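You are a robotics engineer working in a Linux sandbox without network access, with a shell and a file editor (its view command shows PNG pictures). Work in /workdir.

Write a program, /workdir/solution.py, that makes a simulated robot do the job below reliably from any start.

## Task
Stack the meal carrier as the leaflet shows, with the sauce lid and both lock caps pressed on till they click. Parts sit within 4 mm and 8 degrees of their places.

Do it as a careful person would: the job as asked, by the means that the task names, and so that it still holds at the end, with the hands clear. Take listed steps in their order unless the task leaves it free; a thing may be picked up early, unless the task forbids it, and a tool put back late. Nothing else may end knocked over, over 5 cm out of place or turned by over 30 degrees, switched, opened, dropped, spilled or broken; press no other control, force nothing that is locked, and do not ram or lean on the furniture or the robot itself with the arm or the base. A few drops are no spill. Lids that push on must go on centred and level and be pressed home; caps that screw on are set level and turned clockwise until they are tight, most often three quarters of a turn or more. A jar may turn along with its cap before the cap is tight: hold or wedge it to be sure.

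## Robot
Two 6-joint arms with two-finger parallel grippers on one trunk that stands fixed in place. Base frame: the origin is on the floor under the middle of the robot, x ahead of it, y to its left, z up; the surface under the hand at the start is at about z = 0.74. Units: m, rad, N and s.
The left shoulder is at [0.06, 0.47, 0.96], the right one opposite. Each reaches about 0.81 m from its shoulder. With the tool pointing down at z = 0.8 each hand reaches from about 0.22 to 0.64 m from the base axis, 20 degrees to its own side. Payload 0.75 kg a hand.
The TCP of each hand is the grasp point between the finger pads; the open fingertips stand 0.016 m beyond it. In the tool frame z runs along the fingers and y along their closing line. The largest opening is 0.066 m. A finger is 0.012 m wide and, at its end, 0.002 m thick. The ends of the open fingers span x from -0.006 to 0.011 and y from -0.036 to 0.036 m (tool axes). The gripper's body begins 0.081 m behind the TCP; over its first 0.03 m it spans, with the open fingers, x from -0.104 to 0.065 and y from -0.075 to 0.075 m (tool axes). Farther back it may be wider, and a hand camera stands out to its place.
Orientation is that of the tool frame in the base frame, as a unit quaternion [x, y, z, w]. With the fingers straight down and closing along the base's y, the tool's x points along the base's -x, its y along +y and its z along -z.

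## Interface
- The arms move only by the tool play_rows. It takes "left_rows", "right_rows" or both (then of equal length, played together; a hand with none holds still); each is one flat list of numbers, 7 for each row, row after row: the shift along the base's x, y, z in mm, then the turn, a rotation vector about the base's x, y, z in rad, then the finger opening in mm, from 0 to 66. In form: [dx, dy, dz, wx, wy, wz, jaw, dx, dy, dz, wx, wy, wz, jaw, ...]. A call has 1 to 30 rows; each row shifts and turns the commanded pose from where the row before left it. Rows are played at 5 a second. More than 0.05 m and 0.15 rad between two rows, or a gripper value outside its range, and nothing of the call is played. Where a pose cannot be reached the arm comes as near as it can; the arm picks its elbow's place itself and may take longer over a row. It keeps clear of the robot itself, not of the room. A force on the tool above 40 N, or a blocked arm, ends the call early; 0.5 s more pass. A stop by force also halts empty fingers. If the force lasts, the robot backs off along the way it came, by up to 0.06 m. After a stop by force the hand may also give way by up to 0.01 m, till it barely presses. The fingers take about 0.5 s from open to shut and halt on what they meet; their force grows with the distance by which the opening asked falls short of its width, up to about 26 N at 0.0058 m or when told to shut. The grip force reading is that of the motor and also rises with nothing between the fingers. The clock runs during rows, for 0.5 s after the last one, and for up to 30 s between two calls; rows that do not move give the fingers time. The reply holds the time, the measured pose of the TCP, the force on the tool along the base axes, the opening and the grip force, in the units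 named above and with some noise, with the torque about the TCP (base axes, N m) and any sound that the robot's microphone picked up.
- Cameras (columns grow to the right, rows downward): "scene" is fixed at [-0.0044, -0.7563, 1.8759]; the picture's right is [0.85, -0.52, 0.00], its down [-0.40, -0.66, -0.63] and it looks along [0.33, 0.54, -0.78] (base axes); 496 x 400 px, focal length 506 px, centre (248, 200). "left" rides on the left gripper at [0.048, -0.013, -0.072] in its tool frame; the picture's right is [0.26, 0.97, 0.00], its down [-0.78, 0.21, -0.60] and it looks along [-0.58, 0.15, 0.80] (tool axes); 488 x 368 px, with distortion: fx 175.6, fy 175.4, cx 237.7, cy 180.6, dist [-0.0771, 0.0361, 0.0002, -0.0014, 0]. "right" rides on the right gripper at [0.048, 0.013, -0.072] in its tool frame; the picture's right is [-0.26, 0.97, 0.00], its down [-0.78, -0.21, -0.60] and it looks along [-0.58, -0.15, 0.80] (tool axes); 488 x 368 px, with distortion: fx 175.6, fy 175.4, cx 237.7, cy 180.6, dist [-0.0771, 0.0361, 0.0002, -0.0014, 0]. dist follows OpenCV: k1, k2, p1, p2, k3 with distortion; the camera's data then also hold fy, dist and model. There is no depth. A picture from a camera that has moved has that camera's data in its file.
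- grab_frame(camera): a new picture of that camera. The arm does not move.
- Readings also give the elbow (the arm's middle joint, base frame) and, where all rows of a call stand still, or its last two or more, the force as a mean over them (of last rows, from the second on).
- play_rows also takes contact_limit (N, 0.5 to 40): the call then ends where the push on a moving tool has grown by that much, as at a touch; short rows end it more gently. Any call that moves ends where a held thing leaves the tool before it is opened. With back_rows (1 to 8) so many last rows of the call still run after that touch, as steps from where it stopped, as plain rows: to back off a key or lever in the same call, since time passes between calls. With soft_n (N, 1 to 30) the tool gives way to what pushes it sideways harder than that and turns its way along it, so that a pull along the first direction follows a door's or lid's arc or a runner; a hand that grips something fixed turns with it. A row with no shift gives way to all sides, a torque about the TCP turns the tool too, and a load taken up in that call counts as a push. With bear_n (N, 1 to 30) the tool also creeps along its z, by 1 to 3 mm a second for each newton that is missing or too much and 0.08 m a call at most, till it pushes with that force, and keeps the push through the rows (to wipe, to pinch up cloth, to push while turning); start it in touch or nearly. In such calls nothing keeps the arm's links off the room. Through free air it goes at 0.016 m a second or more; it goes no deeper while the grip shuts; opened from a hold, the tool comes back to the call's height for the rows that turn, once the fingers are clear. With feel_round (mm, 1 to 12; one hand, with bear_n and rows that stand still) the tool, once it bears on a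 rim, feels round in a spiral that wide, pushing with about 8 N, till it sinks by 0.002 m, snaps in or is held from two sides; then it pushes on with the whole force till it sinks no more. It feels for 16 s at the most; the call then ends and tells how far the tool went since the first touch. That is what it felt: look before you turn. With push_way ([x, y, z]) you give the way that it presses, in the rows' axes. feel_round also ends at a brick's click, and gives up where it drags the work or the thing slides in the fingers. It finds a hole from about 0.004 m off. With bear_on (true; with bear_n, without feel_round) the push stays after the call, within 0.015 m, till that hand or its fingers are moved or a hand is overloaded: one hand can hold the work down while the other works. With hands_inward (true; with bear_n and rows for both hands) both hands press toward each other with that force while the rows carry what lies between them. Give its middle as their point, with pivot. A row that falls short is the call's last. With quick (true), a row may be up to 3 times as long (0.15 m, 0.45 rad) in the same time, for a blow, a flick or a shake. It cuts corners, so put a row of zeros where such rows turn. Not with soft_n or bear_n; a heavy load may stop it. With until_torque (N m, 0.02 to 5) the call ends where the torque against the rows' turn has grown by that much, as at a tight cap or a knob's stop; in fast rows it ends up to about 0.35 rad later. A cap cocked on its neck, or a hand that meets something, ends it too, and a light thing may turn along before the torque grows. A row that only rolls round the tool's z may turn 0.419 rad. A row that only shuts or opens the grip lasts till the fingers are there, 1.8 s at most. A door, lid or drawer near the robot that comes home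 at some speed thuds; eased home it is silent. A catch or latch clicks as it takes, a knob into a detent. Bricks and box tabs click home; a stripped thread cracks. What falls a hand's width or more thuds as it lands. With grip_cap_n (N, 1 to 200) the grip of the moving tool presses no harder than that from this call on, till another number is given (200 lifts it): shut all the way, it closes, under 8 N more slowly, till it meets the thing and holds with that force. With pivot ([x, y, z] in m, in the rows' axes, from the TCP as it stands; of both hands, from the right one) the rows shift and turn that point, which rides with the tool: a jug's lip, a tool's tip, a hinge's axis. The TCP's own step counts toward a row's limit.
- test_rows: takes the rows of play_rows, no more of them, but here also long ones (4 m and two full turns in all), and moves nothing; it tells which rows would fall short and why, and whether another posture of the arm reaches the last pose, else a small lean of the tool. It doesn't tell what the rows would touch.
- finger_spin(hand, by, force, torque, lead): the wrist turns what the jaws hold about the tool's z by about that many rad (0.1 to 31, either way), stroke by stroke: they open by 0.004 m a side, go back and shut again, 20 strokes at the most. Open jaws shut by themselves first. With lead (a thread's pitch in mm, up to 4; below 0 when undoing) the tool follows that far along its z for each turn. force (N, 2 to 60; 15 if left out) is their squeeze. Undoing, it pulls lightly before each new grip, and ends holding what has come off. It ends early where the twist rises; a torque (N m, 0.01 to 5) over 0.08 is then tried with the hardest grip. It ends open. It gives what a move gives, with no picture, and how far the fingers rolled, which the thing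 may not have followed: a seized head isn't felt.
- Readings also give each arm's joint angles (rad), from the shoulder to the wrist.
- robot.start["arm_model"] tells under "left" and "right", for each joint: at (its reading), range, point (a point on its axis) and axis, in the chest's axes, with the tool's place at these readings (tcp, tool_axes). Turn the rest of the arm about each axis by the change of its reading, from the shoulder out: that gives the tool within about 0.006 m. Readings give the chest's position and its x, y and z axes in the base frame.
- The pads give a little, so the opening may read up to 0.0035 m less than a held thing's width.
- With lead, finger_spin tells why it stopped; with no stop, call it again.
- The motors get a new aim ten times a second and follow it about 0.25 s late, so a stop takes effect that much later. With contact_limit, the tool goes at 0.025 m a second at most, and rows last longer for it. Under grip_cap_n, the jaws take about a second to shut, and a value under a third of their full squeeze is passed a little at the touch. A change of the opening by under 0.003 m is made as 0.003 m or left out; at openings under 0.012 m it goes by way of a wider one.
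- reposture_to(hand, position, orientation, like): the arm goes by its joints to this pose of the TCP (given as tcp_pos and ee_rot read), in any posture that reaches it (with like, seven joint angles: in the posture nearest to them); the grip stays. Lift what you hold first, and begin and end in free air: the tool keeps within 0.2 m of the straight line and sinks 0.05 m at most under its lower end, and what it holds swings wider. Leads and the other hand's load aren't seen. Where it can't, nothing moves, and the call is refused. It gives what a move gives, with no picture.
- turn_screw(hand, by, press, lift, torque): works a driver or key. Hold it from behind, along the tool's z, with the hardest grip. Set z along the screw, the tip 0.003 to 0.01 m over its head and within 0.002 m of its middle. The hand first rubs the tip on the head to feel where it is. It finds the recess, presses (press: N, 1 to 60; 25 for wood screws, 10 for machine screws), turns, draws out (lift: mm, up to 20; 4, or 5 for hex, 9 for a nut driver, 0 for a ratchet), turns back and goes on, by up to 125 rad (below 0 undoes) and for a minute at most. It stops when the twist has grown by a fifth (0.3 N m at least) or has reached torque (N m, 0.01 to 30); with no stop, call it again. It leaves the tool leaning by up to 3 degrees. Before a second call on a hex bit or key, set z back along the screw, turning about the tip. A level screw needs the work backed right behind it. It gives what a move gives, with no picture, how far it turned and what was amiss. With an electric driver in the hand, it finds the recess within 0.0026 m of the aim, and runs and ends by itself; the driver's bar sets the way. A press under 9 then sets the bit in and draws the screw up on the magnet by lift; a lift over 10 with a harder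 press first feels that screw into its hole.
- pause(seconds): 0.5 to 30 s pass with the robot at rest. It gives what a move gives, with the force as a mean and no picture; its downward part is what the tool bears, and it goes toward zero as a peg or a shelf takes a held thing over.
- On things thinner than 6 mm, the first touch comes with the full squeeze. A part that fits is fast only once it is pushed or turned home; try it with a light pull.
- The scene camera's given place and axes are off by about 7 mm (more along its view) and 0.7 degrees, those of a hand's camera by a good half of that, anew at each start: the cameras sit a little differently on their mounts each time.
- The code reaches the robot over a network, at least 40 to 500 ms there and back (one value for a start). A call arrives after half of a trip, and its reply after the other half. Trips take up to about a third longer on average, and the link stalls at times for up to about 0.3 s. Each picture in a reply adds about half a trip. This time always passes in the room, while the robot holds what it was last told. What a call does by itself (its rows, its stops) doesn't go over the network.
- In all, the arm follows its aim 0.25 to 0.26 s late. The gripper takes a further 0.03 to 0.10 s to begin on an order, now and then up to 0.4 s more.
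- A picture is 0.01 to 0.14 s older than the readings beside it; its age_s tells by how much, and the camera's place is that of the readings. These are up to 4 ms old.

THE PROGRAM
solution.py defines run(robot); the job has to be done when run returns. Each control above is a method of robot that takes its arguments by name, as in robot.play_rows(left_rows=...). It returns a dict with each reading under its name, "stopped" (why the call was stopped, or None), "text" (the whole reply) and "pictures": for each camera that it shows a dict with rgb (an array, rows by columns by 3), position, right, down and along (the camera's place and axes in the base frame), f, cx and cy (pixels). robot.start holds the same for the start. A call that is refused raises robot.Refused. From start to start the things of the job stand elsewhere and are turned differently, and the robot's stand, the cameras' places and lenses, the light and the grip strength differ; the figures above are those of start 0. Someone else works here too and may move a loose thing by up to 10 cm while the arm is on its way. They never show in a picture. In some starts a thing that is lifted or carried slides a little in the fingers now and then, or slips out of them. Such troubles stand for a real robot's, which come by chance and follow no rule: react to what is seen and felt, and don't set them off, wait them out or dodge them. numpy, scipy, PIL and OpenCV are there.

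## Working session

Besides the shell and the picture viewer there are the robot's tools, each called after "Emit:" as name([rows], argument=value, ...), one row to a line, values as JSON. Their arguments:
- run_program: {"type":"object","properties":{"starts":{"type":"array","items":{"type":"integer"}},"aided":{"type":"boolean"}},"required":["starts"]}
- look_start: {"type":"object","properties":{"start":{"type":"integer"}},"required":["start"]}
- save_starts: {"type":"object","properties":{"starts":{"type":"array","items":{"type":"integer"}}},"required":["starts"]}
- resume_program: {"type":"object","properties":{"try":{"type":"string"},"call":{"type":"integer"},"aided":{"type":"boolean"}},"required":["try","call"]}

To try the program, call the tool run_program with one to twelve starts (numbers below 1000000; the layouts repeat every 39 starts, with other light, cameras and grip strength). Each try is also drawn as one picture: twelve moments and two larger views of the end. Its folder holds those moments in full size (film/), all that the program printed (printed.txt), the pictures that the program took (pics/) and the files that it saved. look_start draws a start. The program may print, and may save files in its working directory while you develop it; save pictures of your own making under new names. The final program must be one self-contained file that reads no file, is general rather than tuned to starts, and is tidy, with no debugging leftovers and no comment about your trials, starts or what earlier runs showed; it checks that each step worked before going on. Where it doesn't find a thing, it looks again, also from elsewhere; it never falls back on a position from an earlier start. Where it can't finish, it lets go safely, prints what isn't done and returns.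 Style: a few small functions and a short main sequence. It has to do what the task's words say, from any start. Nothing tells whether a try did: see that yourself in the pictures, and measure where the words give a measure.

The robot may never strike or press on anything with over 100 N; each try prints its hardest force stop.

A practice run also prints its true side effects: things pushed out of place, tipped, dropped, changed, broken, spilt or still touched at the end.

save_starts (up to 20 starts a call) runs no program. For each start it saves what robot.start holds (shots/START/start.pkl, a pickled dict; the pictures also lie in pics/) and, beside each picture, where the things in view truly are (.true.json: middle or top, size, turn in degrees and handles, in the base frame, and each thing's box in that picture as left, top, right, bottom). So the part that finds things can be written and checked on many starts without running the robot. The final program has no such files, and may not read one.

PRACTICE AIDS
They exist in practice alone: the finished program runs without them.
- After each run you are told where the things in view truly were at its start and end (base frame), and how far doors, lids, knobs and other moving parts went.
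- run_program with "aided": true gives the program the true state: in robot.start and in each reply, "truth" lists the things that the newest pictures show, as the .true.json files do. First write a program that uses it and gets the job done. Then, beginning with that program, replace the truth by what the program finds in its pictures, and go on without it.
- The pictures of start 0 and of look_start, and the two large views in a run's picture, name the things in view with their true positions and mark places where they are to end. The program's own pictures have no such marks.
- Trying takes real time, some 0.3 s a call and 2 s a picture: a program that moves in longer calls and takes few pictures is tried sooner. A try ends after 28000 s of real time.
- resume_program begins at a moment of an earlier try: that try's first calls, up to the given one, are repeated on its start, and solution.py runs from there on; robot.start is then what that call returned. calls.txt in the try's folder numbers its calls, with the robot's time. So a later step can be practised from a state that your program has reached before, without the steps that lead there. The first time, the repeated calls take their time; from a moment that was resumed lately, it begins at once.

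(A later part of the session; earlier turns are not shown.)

```bash
cd /workdir && cat src/7_job.py && cat src/4_arm.py
```

```text
# ---------------------------------------------------------------- looking, taking and setting down

# Right-hand poses that together show the whole table: x, y, z, bearing, tilt, roll. The first is the place of rest.
SURVEY = [(0.30, -0.44, 1.05, 10, 0, 0), (0.50, -0.50, 1.05, -10, 22, 10), (0.42, -0.36, 1.06, 15, 0, -85),
          (0.50, -0.22, 1.05, 5, 20, -10), (0.37, -0.16, 1.05, 25, 48, 0), (0.40, -0.12, 1.04, 80, 18, 0),
          (0.29, -0.14, 1.04, -10, 5, 0), (0.42, -0.38, 1.07, -15, -8, 10)]
WORKPLACE = np.array([0.318, 0.0])     # where both hands reach over the frame's rods
WORK_AREA = rim(0.135, TABLE, 0.01) + [*WORKPLACE, 0]


def survey_posture(arm, x, y, z, bearing, tilt, roll):
    return arm.joints(shift(x, y * arm.sign, z) @ about(2, bearing * arm.sign * DEG)
                      @ about(1, np.pi - tilt * DEG) @ about(2, roll * arm.sign * DEG))


class Cell:
    """The two arms and what they know of the table."""

    def __init__(self, robot):
        self.robot, self.world, self.arms = robot, World(), []
        self.arms += [Arm(robot, self.world.belief, side, self.arms) for side in ("left", "right")]
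        self.bounds = None      # corners of an area that is sure to be table

    def other(self, arm):
        return self.arms[arm is self.arms[0]]

    def room(self, arm, *clouds):
        other = self.other(arm)
        return Room([part.skin() for part in self.world.others(arm.held)]
                    + [arm_skin(other, other.q, loaded_hand(other)), *clouds])

    def move(self, arm, q):
        room = self.room(arm)
        path = q is not None and np.isfinite(q).all() and (room.route(arm, q, 0.022) or room.route(arm, q, 0.008))
        if not path or not arm.follow(path):
            raise Trouble("there is no free way")

    def park(self, arm):
        q = survey_posture(arm, *SURVEY[0])
        if size(q - arm.q) > 0.15:
            self.move(arm, q)

    def grab(self, arm):
        other = self.other(arm)
        picture = self.robot.grab_frame(camera=arm.side)["pictures"][arm.side]
        return View(arm, picture, [(hand_shape(round(other.width / MM)), other.pose())])

    def look(self, arm, part, around=None):
        """Take a picture and learn from what is near. Tells how well the part fits it; None if it is out of sight."""
        view, middle = self.grab(arm), (around or part).pose()[:2, 3]
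        near = [other for other in self.world.others() if size(other.pose()[:2, 3] - middle) < 0.2]
        match = self.world.update(view, near, suspect=part).get(part)
        return match and match.quality

    def sweep(self, arm):
        """Pictures from all of the arm's survey poses."""
        views = []
        for place in SURVEY:
            arm.follow([survey_posture(arm, *place)])
            views.append(self.grab(arm))
        arm.follow([survey_posture(arm, *SURVEY[0])])
        return views

    def survey(self):
        """Calibrate the arms and find all parts."""
        for arm in self.arms:
            T = shift(x=-0.02, z=max(0, 1.04 - arm.pose()[2, 3])) @ arm.pose()
            wrist = T[:3, 3] - HAND * T[:3, 2] - arm.shoulder
            arm.line(shift(*wrist * min(0, 0.59 / size(wrist) - 1)) @ T, 0.03)
            arm.follow([survey_posture(arm, *SURVEY[0])])
        views = [view for arm in self.arms for view in self.sweep(arm)]
        start = self.world.belief.cov.copy()
        self.world.calibrate(views)
        chart = Chart(views)
        for part in self.world.parts:
            for sighting in [] if part.parent else self.world.search(part, chart)[:1]:
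                if sighting.rating > 0.2:
                    self.world.enter(part, sighting.pose)
        self.world.replay(views, start)
        for part in self.world.parts:
            if not part.known and part.hold:
                self.find(part)
        outlines = np.vstack([part.skin() for part in self.world.others() if part.name != "leaflet"])[:, :2]
        self.bounds = outlines.min(0), outlines.max(0)

    def view_of(self, points, ranges, shun, part):
        """A picture of some points, in a list, taken by the nearest free hand that can get a sight of them."""
        for arm in sorted(self.arms, key=lambda arm: size(arm.shoulder - points[0])):
            if not arm.held:
                self.park(self.other(arm))
                arm.jaw = 66
                q = vantage(arm, self.room(arm), points, self.world.screens(part), ranges, shun)
                with contextlib.suppress(Trouble):
                    self.move(arm, q)
                    view = self.grab(arm)
                    self.world.update(view, self.world.others(part))
                    return [view]
        return []

    def examine(self, part, T):
        """The best sightings of a part round the pose T, in close pictures from two sides."""
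        points = carry(T, part.shape.skin[::20])
        ranges = [0.13 + np.ptp(points, axis=0).max() * 0.9, 0.24, 0.33]
        views = self.view_of(points, ranges, (), part)
        for eye in [view.pose[:3, 3] for view in views]:
            views += self.view_of(points, ranges, [eye, np.r_[2 * points.mean(0)[:2] - eye[:2], eye[2]]], part)
        return self.world.search(part, Chart(views, T[:2, 3] - 0.19, T[:2, 3] + 0.19))

    def scan(self, part):
        """The best sightings of a part on the whole table, in pictures taken at other places each time."""
        places = np.array(corners((0.33, 0.56), (0.42, 0.14, -0.14, -0.42), [TABLE])) + DICE.normal(0, 0.02, (8, 3))
        views = [view for place in sorted(places, key=lambda place: place[1])
                 for view in self.view_of(place[None], [0.3, 0.36], [place + DICE.normal(size=3)], part)]
        return self.world.search(part, Chart(views))

    def sightings(self, part):
        """Sightings from close by: first round the part's last place, then all over the table."""
        def at(T, sightings):
            return [sighting for sighting in sightings if size(sighting.pose[:2, 3] - T[:2, 3]) < 0.035]

        for sighting in self.examine(part, part.pose())[:2] if part.known else ():
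            yield from at(part.pose(), [sighting]) or at(sighting.pose, self.examine(part, sighting.pose))
        for sighting in self.scan(part)[:3]:
            yield from at(sighting.pose, self.examine(part, sighting.pose))

    def find(self, part):
        """Look for a part again."""
        if part.parent and part.parent.name == "board":
            self.find(part.parent)
        best = Sighting(0, None, [])
        for sighting in self.sightings(part):
            best = sighting if sighting.rating > best.rating else best
            if best.rating > SEEN:
                break
        if best.rating < 0.2:
            raise Trouble(f"the {part.name} is nowhere to be seen", part)
        self.world.enter(part, best.pose)
        for view in best.views:
            self.world.update(view, [part])

    def approach(self, arm, part, reach):
        """Bring the open fingers round the part in stages, looking at each."""
        self.move(arm, arm.joints(part.pose() @ reach @ BACK))
        part.loosen(part.doubt(0.3, 2, 3, 0.3))
        for back, onward in ((0.07, 0.032), (0.032, 0.002), (0.002, None)):
            quality = self.look(arm, part)
            off = size((inv(arm.pose()) @ part.pose() @ reach)[:3, 3] - [0, 0, back])
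            if quality is not None and quality < SEEN or off > 0.007 + 0.2 * back:
                arm.line(arm.pose() @ BACK @ shift(z=back), partly=True)
                raise Trouble("it is not where it was")
            if onward:
                arm.line(part.pose() @ reach @ shift(z=-onward), contact_limit=20)
        arm.home_in(part.pose() @ reach, 0.0011)

    def pick(self, part, plan):
        arm, hold = plan.arm, part.hold
        self.park(self.other(arm))
        arm.jaw = hold.opening
        self.approach(arm, part, plan.reach)
        arm.grip(0)
        if not max(0.0007, hold.width - 0.005) < arm.width < hold.width + 0.003:
            self.withdraw(arm, hold.opening)
            raise Trouble("the fingers missed it")
        slip = inv(hold.pads) @ inv(arm.pose()) @ part.pose() @ plan.grip @ hold.pads
        slip = pose(slip[:3, 3] * [1, 0, 1], turn_of(slip) * [0, 1, 0])
        part.reset(arm.pose() @ hold.pads @ slip @ inv(plan.grip @ hold.pads),
                   SLIDE * [1.5, 0.5, 3 if part.shape.turns else 1, 0.6, 1, 0.6], arm, plan.grip @ hold.pads)
        arm.held = part

    def raise_clear(self, arm):
        """Raise the held part clear of what stands close round it."""
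        skin = arm.held.skin()
        round_it = np.vstack([other.skin() for other in self.world.others(arm.held)])
        round_it = round_it[cKDTree(skin[:, :2]).query(round_it[:, :2], distance_upper_bound=0.01)[0] < 0.01]
        height = round_it[:, 2].max(initial=0) + 0.007 - skin[:, 2].min()
        arm.line(shift(z=max(height, LIFT[2, 3])) @ arm.pose(), 0.01)

    def lift(self, arm):
        self.raise_clear(arm)
        if (self.look(arm, arm.held) or 0) < SEEN:
            raise Trouble("it is not held as it should be")

    def withdraw(self, arm, opening):
        arm.grip(opening)
        arm.line(arm.pose() @ BACK, partly=True)

    def release(self, arm, T, sigma, base=None):
        """Let go of what the arm holds; it is taken to come to rest at T."""
        part, arm.held = arm.held, None
        part.reset(T, sigma, base)
        self.withdraw(arm, part.hold.opening)

    def set_down(self, arm, reserved=WORK_AREA):
        """Leave the held part at a free place on the table, clear of the reserved points."""
        part, room = arm.held, self.room(arm)
        spots, prices = free_spots(self, part, reserved, arm)
        tools = spots @ inv(part.local)
        tools = np.stack([LIFT @ tools, tools, tools @ BACK], axis=1)
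        best = cheapest(prices + effort(arm, tools), lambda i: room.crowding(arm, arm.joints(tools[i]), part.hold.opening))
        if best is None:
            raise Trouble("there is no place to set it down")
        self.move(arm, arm.joints(tools[best][0]))
        self.look(arm, part)
        arm.line(spots[best] @ inv(part.local), 0.01, contact_limit=20)
        arm.press(spots[best] @ inv(part.local), 1)
        self.release(arm, spots[best], part.doubt(0.1, 4, 4, 0.2))
        if (self.look(arm, part) or 0) < SEEN:
            self.find(part)

    def put_aside(self, part, reserved=WORK_AREA):
        """Take a part to a free place on the table where it is easy to pick up."""
        spots, prices = map(np.concatenate, zip(*(free_spots(self, part, reserved, arm) for arm in self.arms)))
        plan = choose(self.arms, self.world, part, np.stack([LIFT @ spots, spots], axis=1), prices[:, None])
        if not plan:
            raise Trouble("it cannot be reached")
        self.pick(part, plan)
        self.lift(plan.arm)
        self.set_down(plan.arm, reserved)

    def free_hands(self):
        """Set down whatever is held, and open a hand that has lost its load."""
        for arm in self.arms:
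            if arm.held:
                self.raise_clear(arm)
                self.set_down(arm)
            elif arm.jaw == 0:
                self.withdraw(arm, 30)

    def retire(self):
        """End with both hands empty and clear, as far as that can be done."""
        for step in [self.free_hands] * 2 + [functools.partial(self.park, arm) for arm in self.arms * 2]:
            with contextlib.suppress(Trouble):
                step()


# Tilts at which to leave a fallen part, and their prices: so that it stands up, lies handier, or falls on its side.
TIPPED = {"lock cap": [(16, 0), (90, 15), (112, 25)], "handle": [(29, 0), (-29, 0), (96, 15), (-96, 15)]}


def free_spots(cell, part, reserved, arm):
    """The best poses in which an arm can leave a part on the table, and their prices."""
    taken = cKDTree(np.vstack([other.skin() for other in cell.world.others(part)] + [reserved])[:, :2])
    low, high = np.maximum(cell.bounds[0] + 0.04, [0.25, -0.46]), np.minimum(cell.bounds[1] - 0.04, [0.62, 0.55])
    places = np.array(corners(spread(low[0], high[0], 0.02), spread(low[1], high[1], 0.02), [TABLE]))
    off_work, off_shoulder, off_now = (size(places[:, :2] - p[:2]) for p in (WORKPLACE, arm.shoulder, part.pose()[:, 3]))
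    places = places[(off_work > 0.135) & (off_shoulder < 0.575) & (off_now > 0.03)]
    yaws = np.arange(0, 180, 30 if part.shape.turns else 180) * DEG
    spots = (shift(*places.T)[:, None] @ about(2, yaws)).reshape(-1, 4, 4)
    outline = part.shape.skin[::len(part.shape.skin) // 80 + 1]
    gaps = taken.query(carry(spots, outline)[..., :2], distance_upper_bound=0.07)[0].min(1).clip(None, 0.07)
    reach = size(spots[:, :2, 3] - arm.shoulder[:2])
    prices = 10 * (1 - gaps / 0.07) ** 2 + ((reach - 0.42) / 0.15) ** 2 + 3 * size(spots[:, :2, 3] - part.pose()[:2, 3])
    best = [i for i in np.argsort(prices)[:40] if gaps[i] > 0.01][::1 if part.shape.turns else 4]
    ways = about(2, np.arange(0, 360, 180 if part.shape.turns else 20) * DEG)
    extras = np.zeros(len(ways))
    if part.fallen and part.name in TIPPED:
        homeward = unit(arm.shoulder - spots[best, :3, 3]) @ ways[:, :3, 1].T
        extras = np.concatenate([price + 3 * homeward * (tilt == 90) for tilt, price in TIPPED[part.name]], axis=1)
        ways = np.concatenate([ways @ about(0, tilt * DEG) for tilt, _ in TIPPED[part.name]])
        ways = shift(z=-carry(ways, part.shape.skin)[..., 2].min(1)) @ ways
    return (spots[best, None] @ ways).reshape(-1, 4, 4), (prices[best, None] + extras).ravel()


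# ---------------------------------------------------------------- the arms

UPPER, FOREARM, HAND, CRANK = 0.30584, 0.3, 0.2, 0.1958
ARM_DOUBT = np.r_[np.array([1, 0.6, 0.6, 3, 2.5, 3]) * DEG, np.full(3, 5 * MM)]
WOBBLE = np.array([0.12, 0.12, 0.12, 0.25, 0.25, 0.25]) * DEG


class Linkage:
    """An arm's kinematics, with estimated errors of its joints and of its shoulder's place."""

    def __init__(self, belief, side):
        self.belief, self.side, self.sign = belief, side, -1 if side == "left" else 1
        self.shoulder = np.array([0.06, -0.47 * self.sign, 0.96])
        self.error = np.zeros(15)    # lasting joint errors, shoulder, passing joint errors
        self.slot = belief.enrol(self, np.r_[ARM_DOUBT, WOBBLE])
        self.q = self.settled = np.zeros(6)
        mount = pose((0.0484, 0.0128 * self.sign, -0.0722)) @ about(2, (90 + 14.9 * self.sign) * DEG) @ about(0, -36.66 * DEG)
        self.camera = Body(belief, mount, doubt(0.4, 0.4, 3.5, 3.5), self)

    def links(self, q, true=True):
        """The frames of the six joints and of the tool, as they truly are or as the robot reads them."""
        q = (q + true * (self.error[:6] + self.error[9:])) * [self.sign, 1, 1, self.sign, 1, self.sign]
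        waist = shift(*self.shoulder + true * self.error[6:9]) @ about(2, q[..., 0])
        upper = waist @ about(1, q[..., 1])
        fore = upper @ shift(0.0595, 0, 0.3) @ about(1, q[..., 2])
        wrist = fore @ shift(z=FOREARM) @ about(2, q[..., 3])
        bend = wrist @ about(1, q[..., 4])
        roll = bend @ about(2, q[..., 5])
        return waist, upper, fore, wrist, bend, roll, roll @ shift(z=HAND)

    def pose(self):
        return self.links(self.q)[-1]

    def camera_at(self, q):
        return self.links(q)[-1] @ self.camera.local

    def joints(self, T):
        """The readings at which the tool truly has the poses T; not a number where out of reach."""
        w = T[..., :3, 3] - HAND * T[..., :3, 2] - self.shoulder - self.error[6:9]
        cos = (size(w) ** 2 - UPPER ** 2 - FOREARM ** 2) / (2 * UPPER * FOREARM)
        bend = np.arccos(np.where(cos < 1.03, cos.clip(-1, 0.99), np.nan))
        waist = np.arctan2(w[..., 1], w[..., 0])
        lean = np.arctan2(size(w[..., :2]), w[..., 2]) - np.arctan2(FOREARM * np.sin(bend), UPPER + FOREARM * np.cos(bend))
        M = about(1, -lean - bend) @ about(2, -waist) @ T
        q = np.stack([waist, lean - CRANK, bend + CRANK, np.arctan2(M[..., 1, 2], M[..., 0, 2]), tilt_of(M),
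                      np.arctan2(M[..., 2, 1], -M[..., 2, 0])], -1)
        return q * [self.sign, 1, 1, self.sign, 1, self.sign] - self.error[:6] - self.error[9:]

    def axes(self):
        """The step of the world that a unit turn of each joint stands for."""
        frames = self.links(self.q)
        return np.array([adjoint(T)[:, axis] * (self.sign if axis == 2 else 1)
                         for T, axis in zip(frames, (2, 1, 1, 2, 1, 2))]).T

    def jacobian(self):
        J, axes = np.zeros((6, len(self.belief.cov))), self.axes()
        J[:, self.slot] = np.hstack([axes, np.eye(6)[:, 3:], axes])
        return J

    def correct(self, step):
        self.error = self.error + step

    def settle(self):
        """Forget the passing errors, the more the farther the arm has gone."""
        keep = np.exp(-size(self.q - self.settled) / 0.6)
        self.settled = self.q
        self.error[9:] *= keep
        self.belief.fade(slice(self.slot.start + 9, self.slot.stop), keep, np.diag(WOBBLE ** 2) * (1 - keep ** 2))

    def read(self, reply):
        """Take the joint readings, refined by the finer reading of the tool's position."""
        self.q = np.delete(reply[self.side + "_joint angles"], 2)
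        self.width, self.bearing = reply[self.side + "_grip_width"], reply[self.side + "_contact_force"][2]
        tcp = self.links(self.q + np.vstack([np.zeros(6), np.eye(6) * 1e-5]), False)[-1][:, :3, 3]
        J = (tcp[1:] - tcp[0]).T * 1e5
        self.q = self.q + J.T @ np.linalg.solve(J @ J.T + 0.01 * np.eye(3), reply[self.side + "_tcp_pos"] - tcp[0])


STIFFNESS = np.array([43, 265, 227, 10.4, 37, 10.4])     # of the joints, in N m / rad
FRICTION = np.array([2, 14, 7, 1.5, 2, 1.5]) * 1e-3      # by how much a moving joint trails its aim
SAG = np.array([0, 22, 5, 0, 0, 0]) * 1e-3
LOWEST = np.array([-2.2, -1.2, CRANK + 0.2, -2.6, 0.19, -2.87])
HIGHEST = np.array([2.2, 1.205, 2.7, 2.6, 2.08, 2.87])


class Trouble(Exception):
    """A step did not work out. `lost` is a part that has to be found again, beside the one in work."""

    def __init__(self, reason, lost=None):
        super().__init__(reason)
        self.lost = lost


class Arm(Linkage):
    """Moves one arm, making up for the sag and the friction of its joints."""

    def __init__(self, robot, belief, side, pair):
        super().__init__(belief, side)
        self.robot, self.pair, self.jaw, self.held, self.heard = robot, pair, 66, None, ""
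        self.read(robot.start)
        self.sag, self.aim = SAG.copy(), self.q - SAG

    def strain(self, q):
        """The cost of postures: it rises toward the joints' limits and is infinite beyond them."""
        room = np.minimum(q - LOWEST, HIGHEST - q)
        return np.where(room > 0, np.exp(-abs(room) / 0.17), np.inf).sum(-1) * 2

    def play(self, aims, rest=1, **options):
        """Send joint aims as rows. Tells whether all of them were played."""
        aims = [self.aim, *aims]
        T = self.links(np.array(aims + aims[-1:] * rest), False)[-1]
        rows = np.c_[np.diff(T[:, :3, 3], axis=0) / MM, turn_of(T[1:] @ inv(T[:-1])), np.full(len(T) - 1, self.jaw)]
        self.aim = aims[-1]
        for chunk in np.array_split(rows, (len(rows) + 29) // 30):
            try:
                reply = self.robot.play_rows(**{self.side + "_rows": chunk.ravel().tolist()}, **options)
            except self.robot.Refused:
                self.aim = self.q - self.sag
                raise Trouble("the robot refused the move") from None
            for arm in self.pair:    # an arm at rest creeps, too
                arm.read(reply)
            self.heard += str(reply.get("heard", ""))
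            if reply["stopped"] or "out of reach" in reply["text"]:
                self.sag, self.aim = SAG.copy(), self.q - SAG
                if self.held and "left the tool" in str(reply["stopped"]):
                    T = self.held.pose()
                    self.held.reset(shift(z=TABLE - T[2, 3]) @ T, doubt(5, 5, 10, 10))
                    self.held = None
                    raise Trouble("it slipped out of the fingers")
                return False
        return True

    def follow(self, path, stride=0.045, touching=False, **options):
        """Go through these joint readings, at most `stride` metres a row."""
        aims, last, lead = [self.aim], self.q, self.aim - self.q + self.sag
        for q in path:
            moving = abs(q - last) > 0.0006
            lead = np.where(moving, np.sign(q - last) * FRICTION, lead)
            aim, last = np.where(moving | (len(path) > 1), q - self.sag + lead, aims[-1]), q
            T = self.links(np.linspace(aims[-1], aim, 21), False)[-1]
            rows = 20 * max(size(np.diff(T[:, :3, 3], axis=0)).max() / stride, size(turn_of(T[1:] @ inv(T[:-1]))).max() / 0.14)
            aims += list(np.linspace(aims[-1], aim, int(rows) + 2)[1:])
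        played = self.play(aims[1:], **options)
        if played and not touching:
            self.sag += np.where(moving, 0.6 * (self.q - last), 0)
        return played

    def line(self, T, stride=0.015, partly=False, **options):
        """Take the tool straight to the pose T or, if `partly` will do, as far toward it as it reaches."""
        start = self.pose()
        shares = spread(0, 1, stride / (size(T[:3, 3] - start[:3, 3]) + 1e-9))[1:, None]
        poses = pose(turn=shares * turn_of(T @ inv(start))) @ start
        poses[:, :3, 3] = start[:3, 3] + shares * (T[:3, 3] - start[:3, 3])
        path = self.joints(poses)
        sound = np.logical_and.accumulate((abs(np.diff(np.vstack([self.q, path]), axis=0)) < 1).all(1))
        if not sound[0 if partly else -1]:
            raise Trouble("out of reach")
        return self.follow(path[sound], **options)

    def tool_jacobian(self):
        """How the tool turns and how its tip shifts with each joint."""
        return adjoint(shift(*-self.pose()[:3, 3])) @ self.axes()

    def home_in(self, T, tolerance):
        """Nudge the tool to the pose T, sparing the two joints that stick the most, unless it comes to bear."""
        weights = 1 / np.array([0.008, 0.008, 0.006, 0.0003, 0.0003, 0.001])
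        for slack in np.linspace(1, 2.4, 13):
            error = np.r_[turn_of(T @ inv(self.pose())), T[:3, 3] - self.pose()[:3, 3]]
            if size(error * [0.03, 0.03, 0.04, 1, 1, tolerance / 0.003]) < tolerance * slack or self.bearing > 14:
                break
            J, choices = self.tool_jacobian() * weights[:, None], []
            for spared, cost in (([1, 2], 0), ([2], 4), ([1], 5), ([], 9)):
                step = np.linalg.pinv(J * ~np.isin(range(6), spared), 1e-9) @ (error * weights)
                choices.append((cost + size(J @ step - error * weights) ** 2 + size(step / 0.1) ** 2, step))
            self.follow([self.q + min(choices, key=lambda choice: choice[0])[1].clip(-0.2, 0.2)])

    def press(self, T, force):
        """Go toward the pose T, and push down with this force on arriving there."""
        q = self.joints(T)
        if np.isnan(q).any():
            raise Trouble("out of reach")
        push = -force * self.tool_jacobian()[5] / STIFFNESS
        aim = q - self.sag + push + np.clip(push + q - self.q, -FRICTION, FRICTION)
        self.play(list(np.linspace(self.aim, aim, 6)[1:]), rest=2)

    def grip(self, jaw):
        self.jaw = jaw
        self.play([], rest=3)
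```

```bash
cd /workdir && cat src/1_geometry.py src/2_shapes.py src/3_vision.py
```

```text
"""Stack the meal carrier as its leaflet shows.

The parts are found by laying their known outlines over the pictures of the two hand cameras.
One Kalman filter holds the places of the parts together with the arms' own errors, so every
picture also calibrates the arm that took it. Poses are 4 x 4 matrices, in metres.
"""
import contextlib
import functools
from collections import namedtuple

import cv2
import numpy as np
from scipy.linalg import block_diag
from scipy.sparse.csgraph import dijkstra
from scipy.spatial import ConvexHull, cKDTree
from scipy.spatial.transform import Rotation

MM = 0.001
DEG = np.pi / 180
TABLE = 0.74
DICE = np.random.default_rng(0)


# ---------------------------------------------------------------- poses

def pose(position=(0, 0, 0), turn=(0, 0, 0)):
    """Poses from positions and rotation vectors; both may be arrays."""
    position, turn = np.broadcast_arrays(np.asarray(position, float), np.asarray(turn, float))
    T = np.zeros(turn.shape[:-1] + (4, 4))
    T[..., :3, :3] = Rotation.from_rotvec(turn.reshape(-1, 3).copy()).as_matrix().reshape(turn.shape + (3,))
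    T[..., :3, 3], T[..., 3, 3] = position, 1
    return T


def about(axis, angle):
    """Turns about one axis (0, 1 or 2)."""
    i, j = (axis + 1) % 3, (axis + 2) % 3
    T = np.zeros(np.shape(angle) + (4, 4))
    T[..., axis, axis] = T[..., 3, 3] = 1
    T[..., i, i] = T[..., j, j] = np.cos(angle)
    T[..., j, i], T[..., i, j] = np.sin(angle), -np.sin(angle)
    return T


def shift(x=0.0, y=0.0, z=0.0):
    T = np.zeros(np.broadcast(x, y, z).shape + (4, 4)) + np.eye(4)
    T[..., 0, 3], T[..., 1, 3], T[..., 2, 3] = x, y, z
    return T


def twist(step):
    """The pose for a small step: three angles, then three lengths."""
    return pose(step[..., 3:], step[..., :3])


def turn_of(T):
    return Rotation.from_matrix(T[..., :3, :3]).as_rotvec()


def yaw_of(T):
    return np.arctan2(T[..., 1, 0] - T[..., 0, 1], T[..., 0, 0] + T[..., 1, 1])


def tilt_of(T):
    return np.arccos(np.clip(T[..., 2, 2], -1, 1))


def carry(T, points):
    return points @ np.swapaxes(T[..., :3, :3], -1, -2) + T[..., None, :3, 3]


def adjoint(T):
    """Takes steps in the frame T to steps in the frame that T is given in."""
    R = T[:3, :3]
    return np.block([[R, 0 * R], [np.cross(T[:3, 3], R.T).T, R]])


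def size(vectors):
    return np.sqrt((vectors * vectors).sum(-1))


def unit(vectors):
    return vectors / (size(vectors)[..., None] + 1e-12)


def spread(low, high, step):
    return np.linspace(low, high, int(abs(high - low) / step) + 2)


def rim(radius, z, step):
    angle = spread(0, 2 * np.pi, step / max(radius, step))[:-1]
    return np.c_[radius * np.cos(angle), radius * np.sin(angle), z + 0 * angle]


inv = np.linalg.inv


# ---------------------------------------------------------------- solids

class Tube:
    """A tube, or with no bore a cylinder, along the z axis of `at`. Lengths are in mm."""

    def __init__(self, radius, bore, low, high, at=np.eye(4), step=4):
        self.radius, self.bore, self.low, self.high = np.array([radius, bore, low, high]) * MM
        self.back = inv(at)
        rings = [(r, z) for r in {radius, bore} - {0} for z in spread(low, high, step)]
        rings += [(r, z) for r in spread(bore, radius, step)[:-1] for z in (low, high)]
        self.skin = carry(at, np.vstack([rim(r, z, step) for r, z in rings]) * MM)

    def hides(self, points, eye, margin=0.4 * MM):
        """Which of the points this solid, shrunk by the margin, hides from the eye."""
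        start = carry(self.back, points)
        ray = carry(self.back, eye[None]) - start + 1e-9
        flat = (ray[:, :2] ** 2).sum(1)
        middle = -(start[:, :2] * ray[:, :2]).sum(1) / flat
        miss = ((start[:, :2] + middle[:, None] * ray[:, :2]) ** 2).sum(1)
        outer, inner = (np.sqrt(np.maximum(r * r - miss, 0) / flat)
                        for r in (self.radius - margin, self.bore and self.bore + margin))
        low, high = ((z - start[:, 2]) / ray[:, 2] for z in (self.low + margin, self.high - margin))
        enter = np.maximum(np.minimum(low, high), np.maximum(middle - outer, 0))
        leave = np.minimum(np.maximum(low, high), np.minimum(middle + outer, 1))
        return (enter < leave) & ((enter < middle - inner) | (leave > middle + inner))


class Block:
    """The convex solid round some corners, given in mm."""

    def __init__(self, corners, step=4):
        hull = ConvexHull(np.array(corners) * MM)
        self.planes = np.unique(hull.equations.round(9), axis=0)
        skin = []
        for a, b, c in hull.points[hull.simplices]:
            n = int(max(size(a - b), size(b - c), size(c - a)) / (step * MM)) + 1
            i, j = np.tril_indices(n + 1)
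            skin.append(a + np.outer(i / n, b - a) + np.outer(j / n, c - b))
        skin = np.vstack(skin)
        self.skin = skin[np.unique((skin / (step * MM)).round(), axis=0, return_index=True)[1]]

    def hides(self, points, eye, margin=0.4 * MM):
        height = points @ self.planes[:, :3].T + self.planes[:, 3] + margin
        climb = (eye - points) @ self.planes[:, :3].T + 1e-12
        cross = -height / climb
        return np.where(climb < 0, cross, 0).max(1).clip(0) < np.where(climb > 0, cross, 1).min(1).clip(None, 1)


class Moved:
    """A solid at another pose."""

    def __init__(self, solid, T):
        self.solid, self.back, self.skin = solid, inv(T), carry(T, solid.skin)

    def hides(self, points, eye):
        return self.solid.hides(carry(self.back, points), carry(self.back, eye[None])[0])


def corners(xs, ys, zs):
    return [(x, y, z) for x in xs for y in ys for z in zs]


# ---------------------------------------------------------------- the parts' shapes

class Shape:
    """Solids, edges to look for and spots of known colour, in mm from the middle of the foot."""

    def __init__(self, turns=0):
        self.turns = turns    # in how many turns about z it looks the same; 0 if it is round
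        self.yaws = (0, 2 * np.pi / max(turns, 1))
        self.solids, self.edges, self.spots = [], np.zeros((0, 9)), np.zeros((0, 4))
        self.skin = np.zeros((0, 3))

    def solid(self, *solids):
        self.solids += solids
        self.skin = np.vstack([self.skin] + [solid.skin for solid in solids])
        return self

    def near(self, points, eye):
        """Whether any line from these points to the eye comes near the shape."""
        low, high = self.skin[::7].min(0), self.skin[::7].max(0)
        off = size(np.cross((low + high) / 2 - eye, unit(points - eye)))
        return (off < size(high - low) / 2 + 0.005).any()

    def edge(self, points, tangents, step, weight, radius=0):
        """Rows of point, tangent, spacing, weight and, on a cylinder's axis, the way to its outline."""
        rows = np.c_[points * MM, tangents, np.tile([step * MM, weight, radius * MM], (len(points), 1))]
        self.edges = np.vstack([self.edges, rows])
        return self

    def circle(self, radius, z, weight=1.0, x=0):
        step = np.sqrt(radius) * 0.7
        points = rim(radius, z, step)
        return self.edge(points + [x, 0, 0], np.cross([0, 0, 1], points) / radius, step, weight)

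    def line(self, *path, weight=1.0, radius=0):
        for a, b in zip(np.array(path, float), np.array(path[1:], float)):
            n = int(np.sqrt(size(b - a)) * 1.5)
            points = a + np.outer(np.arange(0.5, n) / n, b - a)
            for side in {radius, -radius}:
                self.edge(points, np.tile(unit(b - a), (n, 1)), size(b - a) / n, weight, side)
        return self

    def tube(self, radius, bore, low, high, x=0, weight=1.0):
        self.solid(Tube(radius, bore, low, high, shift(x * MM)))
        return self.line((x, 0, low), (x, 0, high), weight=weight, radius=radius) if weight else self

    def include(self, other, T):
        """Add another shape at the pose T; the first colour that comes is kept."""
        edges = np.c_[carry(T, other.edges[:, :3]), other.edges[:, 3:6] @ T[:3, :3].T, other.edges[:, 6:]]
        self.edges = np.vstack([self.edges, edges])
        if not len(self.spots):
            self.spots = np.c_[carry(T, other.spots[:, :3]), other.spots[:, 3]]
        return self.solid(*(Moved(solid, T) for solid in other.solids))

    def paint(self, colour, points):
        rows = np.c_[np.array(points) * MM, np.full(len(points), list(COLOURS).index(colour))]
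        self.spots = np.vstack([self.spots, rows])
        return self


def pot_shape(colour=None):
    pot = Shape(2 if colour else 0).tube(57.4, 55.2, 0, 54.8).tube(55.2, 0, 0, 3, weight=0)
    pot.circle(57.4, 54.8).circle(55.2, 54.8).circle(57.4, 0).circle(55.2, 3, 0.3)
    if colour:
        pot.paint(colour, np.vstack([rim(57.6, 15, 20), rim(57.6, 30, 20)]))
        for x in (-71, 71):
            pot.tube(12.5, 5, 38.5, 50.4, x).circle(12.5, 50.4, x=x).circle(7, 50.4, x=x).circle(12.5, 38.5, x=x)
    if colour == "blue":
        pot.solid(*(Block(corners((-5, 5), (47.5 * s, 55 * s), (3, 44))) for s in (-1, 1)))
    if colour == "yellow":
        pot.tube(25.4, 22, 3, 9.4, weight=0).circle(25.4, 9.4, 0.5)
    return pot


def lid_shape():
    lid = Shape().tube(58.6, 51.4, 14, 16, weight=0).tube(53, 50.5, 0, 14, weight=0).tube(51, 0, 0, 2, weight=0)
    lid.circle(58.6, 15.8).circle(51.4, 16).circle(49.4, 2, 0.5)
    return lid.tube(8.6, 0, 2, 15.6).circle(8.4, 15.5).circle(8.6, 2).paint("black", rim(5, 15.6, 5))


def frame_shape():
    frame = Shape(2).tube(61, 0, 0, 5, weight=0).solid(Block(corners((-83, 83), (-12, 12), (0, 5))))
    frame.circle(61, 4.8).circle(61, 0, 0.5)
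    for s in (-1, 1):
        frame.tube(3.9, 0, 5, 197, 71 * s, 0).circle(3, 198, x=71 * s)
        frame.line(*[(71 * s, 0, z) for z in (5, 110, 160, 197)], radius=3.9)
        frame.line((60 * s, 12, 4.8), (83.3 * s, 12, 4.8), (83.3 * s, -12, 4.8), (60 * s, -12, 4.8))
    return frame


def handle_shape():
    handle = Shape(2).include(Shape().tube(8.8, 0, -35, 35), shift(z=0.0352) @ about(1, 90 * DEG))
    handle.solid(Block(corners((-62, 62), (-11.2, 11.2), (0, 7))))
    handle.paint("wood", corners(range(-30, 31, 10), (-5, 5), [42.6]))
    for s in (-1, 1):
        handle.solid(Block(corners((35 * s, 38 * s), (-8, 8), (7, 40))))
        handle.tube(12, 5, 0, 8, 71 * s, 0).circle(12, 8, x=71 * s).circle(6.6, 8, x=71 * s).circle(12, 0, x=71 * s)
        handle.line((-62, 11.3 * s, 7), (62, 11.3 * s, 7)).line((-62, 11.2 * s, 0), (62, 11.2 * s, 0))
    return handle


def puck_shape(radius, height, colour):
    puck = Shape().tube(radius, 0, 0, height).circle(radius, height).circle(radius, 0)
    return puck.paint(colour, np.vstack([rim(radius * 0.3, height, 5), rim(radius * 0.65, height, 5)]))


def cap_shape():
    cap = Shape().tube(9.7, 0, 0, 19).tube(7.6, 0, 19, 21, weight=0)
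    cap.circle(9.7, 19, 0.7).circle(7.6, 21, 0.5).circle(9.7, 0).circle(4.4, 0, 2)
    return cap.paint("black", np.vstack([rim(4, 21, 6), rim(9.8, 10, 8)]))


def divider_shape():
    divider = Shape(2).solid(Block(corners((-53.5, 53.5), (-1.6, 1.6), (0, 34))))
    for y in (-1.6, 1.6):
        divider.line((-53.5, y, 0), (-53.5, y, 34), (53.5, y, 34), (53.5, y, 0), (-53.5, y, 0))
    return divider


def board_shape():
    board = Shape(1).solid(Block(corners((-75, 75), (-80, 80), (0, 9))))
    board.solid(*(Block(corners((x - 7, x + 7), (y - 3, y + 3), (9, 23))) for x in (-40, 40) for y in (45, 55)))
    for z, weight in ((0, 0.5), (9, 1)):
        board.line((-75, -80, z), (75, -80, z), (75, 80, z), (-75, 80, z), (-75, -80, z), weight=weight)
    return board


def leaflet_shape():
    face = [(-210, -96, 2), (210, -96, 2), (210, 53, 265), (-210, 53, 265)]
    leaflet = Shape(1).solid(Block(face + corners((-210, 210), (-92,), (0,)) + corners((-210, 210), (57,), (263,)), 8))
    leaflet.solid(Block(corners((-210, 210), (-90, 96), (0,)) + corners((-210, 210), (54,), (250,)), 10))
    leaflet.yaws = (-120 * DEG, -60 * DEG)    # it faces the robot
    marks = [(x, -97 + 149 * t, 2 + 263 * t) for x in range(-190, 191, 38) for t in (0.05, 0.95)]
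    return leaflet.line(*face, face[0]).paint("white", marks)


# Mean and spread of brightness, red and blue, as logarithms against the table's colour. Yellow pales in glare.
COLOURS = {"black": [((-0.9, 0, 0.1), (0.42, 0.1, 0.11))],
           "blue": [((-0.4, -0.3, 0.48), (0.6, 0.17, 0.2))],
           "yellow": [((-0.1, 0.1, -0.8), (0.5, 0.15, 0.3)), ((0.35, -0.02, -0.45), (0.25, 0.1, 0.14))],
           "red": [((-0.5, 0.65, 0), (0.6, 0.25, 0.15))],
           "green": [((-0.2, -0.58, -0.3), (0.5, 0.17, 0.15))],
           "wood": [((-0.25, 0.24, -0.13), (0.35, 0.09, 0.1))],
           "white": [((0.42, -0.09, 0.16), (0.22, 0.07, 0.08))]}

FINGER = [corners((0, 8), (0, 2), (16,)) + corners((19,), (3, 23), (-38,)) + corners((-25, 19), (5, 25), (-56,)),
          corners((19, 27), (4, 25), (-43, -54)) + corners((19,), (4, 25), (-37, -58)),
          corners((-19, 19), (5, 25), (-56, -76))]
GRIPPER = [corners((-17, 17), (-75, 75), (-75, -98)), corners((-104, 0), (-21, 21), (-81, -130)),
           corners((20, 66), (-35, 35), (-62, -110)), corners((-33, 33), (-36, 36), (-98, -215))]


@functools.cache
def hand_shape(opening, whole=True):
    """A gripper in its tool frame, or just its fingers, at an opening in whole mm."""
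    fingers = [Block((np.array(hull) + [0, opening / 2, 0]) * [1, side, 1], 5) for hull in FINGER for side in (-1, 1)]
    return Shape().solid(*fingers, *(Block(hull, 8) for hull in GRIPPER if whole))


# ---------------------------------------------------------------- what is known of the places

class Belief:
    """The joint covariance of all that is estimated; each body owns a slot in it."""

    def __init__(self):
        self.cov, self.bodies = np.zeros((0, 0)), []

    def enrol(self, body, sigma):
        self.bodies.append(body)
        self.cov = block_diag(self.cov, np.diag(np.square(sigma)))
        return slice(len(self.cov) - len(sigma), len(self.cov))

    def dismiss(self, body):
        """Forget the body that was enrolled last."""
        self.bodies.remove(body)
        self.cov = self.cov[:body.slot.start, :body.slot.start]

    def fade(self, slot, keep, cov):
        """Keep only a share of what ties this slot to the others, and add fresh doubt."""
        self.cov[slot] *= keep
        self.cov[:, slot] *= keep
        self.cov[slot, slot] += cov

    def learn(self, jacobian, prior, step, posterior):
        """Take in that some quantity was measured to lie `step` from where it was expected."""
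        gain = self.cov @ jacobian.T @ inv(prior)
        self.cov -= gain @ (prior - posterior) @ gain.T
        self.cov = (self.cov + self.cov.T) / 2
        for body in self.bodies:
            body.correct(gain[body.slot] @ step)


def doubt(tilt, yaw, side, height):
    """Standard deviations of a pose, from degrees and mm."""
    return np.array([tilt * DEG, tilt * DEG, yaw * DEG, side * MM, side * MM, height * MM])


class Body:
    """Something rigid whose pose is estimated relative to its parent (None: the table)."""

    def __init__(self, belief, local, sigma, parent=None):
        self.belief, self.local, self.parent = belief, local, parent
        self.slot = belief.enrol(self, sigma)

    def pose(self):
        return self.parent.pose() @ self.local if self.parent else self.local

    def jacobian(self):
        J = self.parent.jacobian() if self.parent else np.zeros((6, len(self.belief.cov)))
        J[:, self.slot] = adjoint(self.pose())
        return J

    def correct(self, step):
        self.local = self.local @ twist(step)

    def reset(self, T, sigma, parent=None, frame=np.eye(4)):
        """Start afresh at the pose T, with doubts that hold in a frame of the body."""
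        self.parent, self.local = parent, inv(parent.pose()) @ T if parent else T
        self.loosen(sigma, frame, keep=0)

    def loosen(self, sigma, frame=np.eye(4), keep=1):
        root = adjoint(frame) * sigma
        self.belief.fade(self.slot, keep, root @ root.T)


# ---------------------------------------------------------------- pictures

def blur(image, sigma):
    return cv2.GaussianBlur(image, (0, 0), sigma)


def sample(image, pixels):
    flat = pixels.reshape(-1, pixels.shape[-2], 2).astype(np.float32)
    values = cv2.remap(image, flat, None, cv2.INTER_LINEAR, borderMode=cv2.BORDER_CONSTANT)
    return values.reshape(pixels.shape[:-1] + image.shape[2:])


def edge_field(image):
    """For each pixel, how clear an edge it is and which way it faces (as a doubled angle)."""
    dx, dy = (cv2.Sobel(image, -1, *order, scale=1 / 8) for order in ((1, 0), (0, 1)))
    xx, xy, yy = (cv2.transform(a * b, np.ones((1, 3))) for a, b in ((dx, dx), (dx, dy), (dy, dy)))
    return np.dstack([xx - yy, 2 * xy]) / (blur(xx + yy, 1.5) + 2)[..., None]


def likeness(tones, mean, width):
    return np.exp(-0.5 * cv2.transform(((tones - np.float32(mean)) / np.float32(width)) ** 2, np.ones((1, 3))))


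def doubled(normals):
    x, y = normals[..., 0], normals[..., 1]
    return np.stack([x * x - y * y, 2 * x * y], -1)


Match = namedtuple("Match", "step cov quality weight tint")


class View:
    """One picture of a hand camera, and the means to hold shapes against it."""

    def __init__(self, arm, picture, screens=()):
        self.arm, self.q, self.opening, self.screens = arm, arm.q, round(arm.width / MM), list(screens)
        self.focal = np.array([picture["f"], picture["fy"]])
        self.centre = np.array([picture["cx"], picture["cy"]]) - 0.5
        self.lens = np.array(picture["dist"])
        self.rgb = picture["rgb"]
        self.image = blur(100 * np.sqrt(self.rgb / np.float32(255) + 0.02), 0.5)
        self.place()

    def place(self):
        """Work out where the camera was, what its fingers leave free, and the colours."""
        self.pose = self.arm.camera_at(self.q)
        self.free = self.free_pixels()
        field = edge_field(self.image) * self.free[..., None]
        self.fields = {sigma: blur(field, sigma) * sigma / 2 for sigma in (1.5, 3)}
        table = self.pixels(carry(inv(self.pose), TABLE_POINTS))
        logs = np.log(self.rgb / np.float32(255) + 0.04)
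        seen = sample(self.free, table) > 0.99
        logs = logs - np.median(sample(logs, table)[seen] if seen.sum() > 20 else logs[self.free > 0], axis=0)
        tones = cv2.transform(logs, np.array([[0.3, 0.5, 0.2], [1, -1, 0], [0, -1, 1]]))
        self.colours = [np.uint8(255 * self.free * np.max([likeness(tones, *shade) for shade in shades], axis=0))
                        for shades in COLOURS.values()]

    def free_pixels(self):
        rows, columns = self.rgb.shape[:2]
        grid = np.stack(np.meshgrid(np.arange(1.5, columns, 4), np.arange(1.5, rows, 4)), -1)
        rays = cv2.undistortPoints((grid.reshape(-1, 1, 2) - self.centre) / self.focal, np.eye(3), self.lens)
        mount = self.arm.camera.local
        ends = carry(mount, np.c_[rays[:, 0], np.ones(len(rays))])
        hidden = sum(solid.hides(ends, mount[:3, 3], -1.2 * MM) for solid in hand_shape(self.opening, False).solids)
        free = cv2.resize((hidden == 0).astype(np.float32).reshape(grid.shape[:2]), (columns, rows), interpolation=0)
        return cv2.erode(free, np.ones((5, 5)), borderValue=0)

    def pixels(self, points):
        """Project points given in the camera's frame; those behind it land outside the picture."""
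        depth = np.maximum(points[..., 2], 1e-3)
        x, y = points[..., 0] / depth, points[..., 1] / depth
        square = np.minimum(x * x + y * y, 5)
        k1, k2, p1, p2 = self.lens[:4]
        gain = 1 + square * (k1 + k2 * square) + 2 * (p1 * y + p2 * x).clip(-0.1, 0.1)
        return np.stack([x * gain + p2 * square, y * gain + p1 * square], -1) * self.focal + self.centre

    def trace(self, edges, T):
        """Edge points of a shape at the pose T in the camera: places, pixels, normals, weights."""
        points = carry(T, edges[:, :3])
        tangents = edges[:, 3:6] @ np.swapaxes(T[..., :3, :3], -1, -2)
        away = points - tangents * (points * tangents).sum(-1, keepdims=True)
        lean = (edges[:, 8] / size(away)).clip(-0.9, 0.9)[..., None]
        points = points + lean * (np.sqrt(1 - lean ** 2) * np.cross(tangents, away) - lean * away)
        pixels = self.pixels(points)
        along = self.pixels(points + tangents * 1e-4) - pixels
        weights = edges[:, 7] * np.minimum(size(along) * 1e4 * edges[:, 6] / 3, 1)
        return points, pixels, unit(along[..., ::-1] * [1, -1]), weights

    def score(self, edges, spots, T, sigma):
        """How well the picture bears out edges and colours at each of the poses T."""
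        _, pixels, normals, weights = self.trace(edges, T)
        total = ((sample(self.fields[sigma], pixels) * doubled(normals)).sum(-1) * weights).sum(-1)
        return total + self.colour_match(spots, T).sum(-1) * SPOT_WEIGHT

    def colour_match(self, spots, T):
        if not len(spots):
            return np.zeros(T.shape[:-2] + (0,))
        return sample(self.colours[int(spots[0, 3])], self.pixels(carry(T, spots[:, :3]))) / 255

    def nearest_edges(self, pixels, normals, reach):
        """For each pixel, how far along its normal the best edge lies, and how clear it is (0 to 1)."""
        steps = np.arange(-reach - 1, reach + 1.01, 0.5)
        across = pixels[:, None] + steps[:, None] * normals[:, None]
        along = normals[:, None, ::-1] * [1, -1]
        profiles = [sample(self.image, across + k * along) for k in (-1, 0, 1)]
        mean = sum(profiles) / 3
        slope = size(mean[:, 2:] - mean[:, :-2]) - 0.5 * size(profiles[2] - profiles[0])[:, 1:-1]
        before, here, after = slope[:, :-2], slope[:, 1:-1], slope[:, 2:]
        offsets = steps[2:-2] + 0.25 * (before - after) / np.minimum(before - 2 * here + after, -1e-6)
        clear = np.where((here >= before) & (here > after) & (here > 0), here ** 2 / (here ** 2 + 6), 0)
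        best = np.arange(len(pixels)), (clear * np.exp(-(steps[2:-2] / reach) ** 2)).argmax(1)
        return offsets[best].clip(-reach, reach), clear[best]

    def align(self, edges, T, prior, step):
        """Pull the shape onto the picture's edges: the step from T, its covariance, each point's support."""
        for reach in (4, 2.5, 1.5, 1.5):
            here = T @ twist(step)
            points, pixels, normals, weights = self.trace(edges, here)
            slack = np.hypot(1, self.focal[0] * SHAPE_ERROR / points[:, 2])
            variance = EDGE_VARIANCE * slack ** 2 * (1 + (SLIVER / weights.sum()) ** 2)
            moved = self.trace(edges, here @ twist(np.eye(6) * 1e-5))[1]
            J = ((moved - pixels) * normals).sum(-1).T * 1e5
            offsets, clear = self.nearest_edges(pixels, normals, reach)
            change = np.zeros(6)
            for _ in range(3):
                support = clear / (1 + ((offsets - J @ change) / (0.3 + 0.35 * reach) / slack) ** 2) ** 2
                weighted = J.T * weights * support / variance
                posterior = inv(weighted @ J + inv(prior))
                change = posterior @ (weighted @ offsets - np.linalg.solve(prior, step))
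            step = step + change
        return step, posterior, support * weights, weights

    def fit(self, edges, spots, T, prior):
        """The likeliest step from T within the prior, its covariance, and the share of edges borne out."""
        few = edges[::len(edges) // 100 + 1]
        steps = DICE.normal(size=(1500, 6))
        steps[0] = 0
        odds = (steps ** 2).sum(1)
        steps = steps @ np.linalg.cholesky(prior).T
        shifts = self.pixels(carry(T @ twist(steps[:40]), few[:, :3]))
        wander = np.median(size(shifts - shifts[0]))
        count = int(np.clip(12 * wander ** 2, 1, len(steps)))
        scores = self.score(few, spots, T @ twist(steps[:count]), 3 if wander > 4 else 1.5)
        results = []
        for i in np.argsort(0.2 * odds[:count] - scores)[:int(np.clip(wander * 1.5, 1, 10))]:
            step, posterior, support, weights = self.align(edges, T, prior, steps[i])
            colour = self.colour_match(spots, T @ twist(step))
            merit = support.sum() + SPOT_WEIGHT * colour.sum() - 0.5 * step @ np.linalg.solve(prior, step)
            tint = min(1, (colour.sum() + 1) / (0.3 * len(colour) + 1))
            results.append((merit, step, posterior, support.sum() / weights.sum(), weights.sum(), tint))
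        return Match(*max(results, key=lambda result: result[0])[1:])

    def bore(self, T):
        """The evidence that a lock cap, at the pose T in the camera, shows its dark bore at its foot."""
        middle, ring = (np.median(sample(self.image, self.pixels(carry(T, rim(radius, 0, MM)))).sum(-1))
                        for radius in (2 * MM, 7 * MM))
        return max(T[:3, 2] @ unit(T[:3, 3]) - 0.25, 0) * (0.83 - middle / ring) if ring else 0

    def covers(self, T):
        """Whether the place T lies in or near the picture."""
        return (abs(self.pixels((inv(self.pose) @ T)[:3, 3]) - self.centre) < self.centre + 60).all()

    def visible(self, shape, T, screens):
        """The edges and spots of a shape at T (in the world) that none of the screens (shape, pose) hides."""
        relative = inv(self.pose) @ T
        points = np.vstack([self.trace(shape.edges, relative)[0], carry(relative, shape.spots[:, :3])])
        shown = sample(self.free, self.pixels(points)) > 0.99
        for screen, S in screens if shown.any() else ():
            back = inv(S) @ self.pose
            local = carry(back, points)
            if screen.near(local[shown], back[:3, 3]):
                for solid in screen.solids:
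                    shown &= ~solid.hides(local, back[:3, 3])
        return shape.edges[shown[:len(shape.edges)]], shape.spots[shown[len(shape.edges):]]


SPOT_WEIGHT = 1.0
EDGE_VARIANCE = 0.7
SHAPE_ERROR = 0.5 * MM
SLIVER = 40     # an outline with less weight in sight than this is trusted less
TABLE_POINTS = np.array(corners(spread(0.22, 0.7, 0.02), spread(-0.55, 0.5, 0.02), [TABLE]))


class Chart:
    """Maps, seen from straight above, of the edges and colours that some views show at a given height."""
    CELL = 2.5 * MM

    def __init__(self, views, low=(0.17, -0.85), high=(0.95, 0.65)):
        self.views, self.levels = views, {}
        self.grid = np.dstack(np.meshgrid(*(np.arange(a, b, self.CELL) for a, b in zip(low, high)), [0.0]))

    def level(self, z, colour):
        """The map of a colour at the height z or, with no colour, the two maps of the edges."""
        z = round(z / 0.005) * 0.005
        if (z, colour) not in self.levels:
            total, count = 0, 0.25
            for view in self.views:
                points = carry(inv(view.pose), self.grid + [0, 0, z]).astype(np.float32)
                pixels = view.pixels(points).astype(np.float32)
                weight = cv2.erode(sample(view.free, pixels), None) * np.minimum(0.42 / size(points), 1) ** 4
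                maps = (edge_field(sample(view.image, pixels)) if colour is None
                        else sample(view.colours[colour], pixels)[..., None] / np.float32(255))
                total, count = total + maps * weight[..., None], count + weight
            self.levels[z, colour] = [np.pad(blur(layer / count, 1.2), 100) for layer in np.moveaxis(total, 2, 0)]
        return self.levels[z, colour]

    def scores(self, shape, T):
        """How well the shape fits, posed as T but shifted to each second cell."""
        edges = shape.edges[(abs(shape.edges[:, 5]) < 0.1) & (shape.edges[:, 8] == 0)]
        edges = edges[::len(edges) // 120 + 1]
        facing = -doubled(edges[:, 3:6] @ T[:3, :3].T) * edges[:, 7:8] / len(edges)
        terms = [(p, None, layer, w[layer]) for p, w in zip(carry(T, edges[:, :3]), facing) for layer in (0, 1)]
        terms += [(p, int(colour), 0, 0.6 / len(shape.spots))
                  for p, colour in zip(carry(T, shape.spots[:, :3]), shape.spots[:, 3])]
        rows, columns = self.grid.shape[:2]
        total = np.zeros(self.grid[::2, ::2].shape[:2], np.float32)
        for p, colour, layer, weight in terms:
            x, y = (p[:2] / self.CELL).round().astype(int) + 100
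            total += np.float32(weight) * self.level(p[2], colour)[layer][y:y + rows:2, x:x + columns:2]
        return total

    def candidates(self, shape, allowed, count, height):
        """The best upright poses of a shape on allowed cells."""
        step = max(0.007 / size(shape.edges[:, :2]).max(), 3 * DEG)
        yaws = spread(*shape.yaws, step)[:-1] if shape.turns else [0]
        scores = np.array([self.scores(shape, shift(z=height) @ about(2, yaw)) for yaw in yaws])
        cells = self.grid[::2, ::2]
        best = scores.max(0) * allowed(cells)
        for _ in range(count):
            i, j = np.unravel_index(best.argmax(), best.shape)
            if best[i, j] > 0.08:
                yield shift(*cells[i, j, :2], height) @ about(2, yaws[scores[:, i, j].argmax()])
            best[size(cells - cells[i, j]) < 0.025] = 0
```

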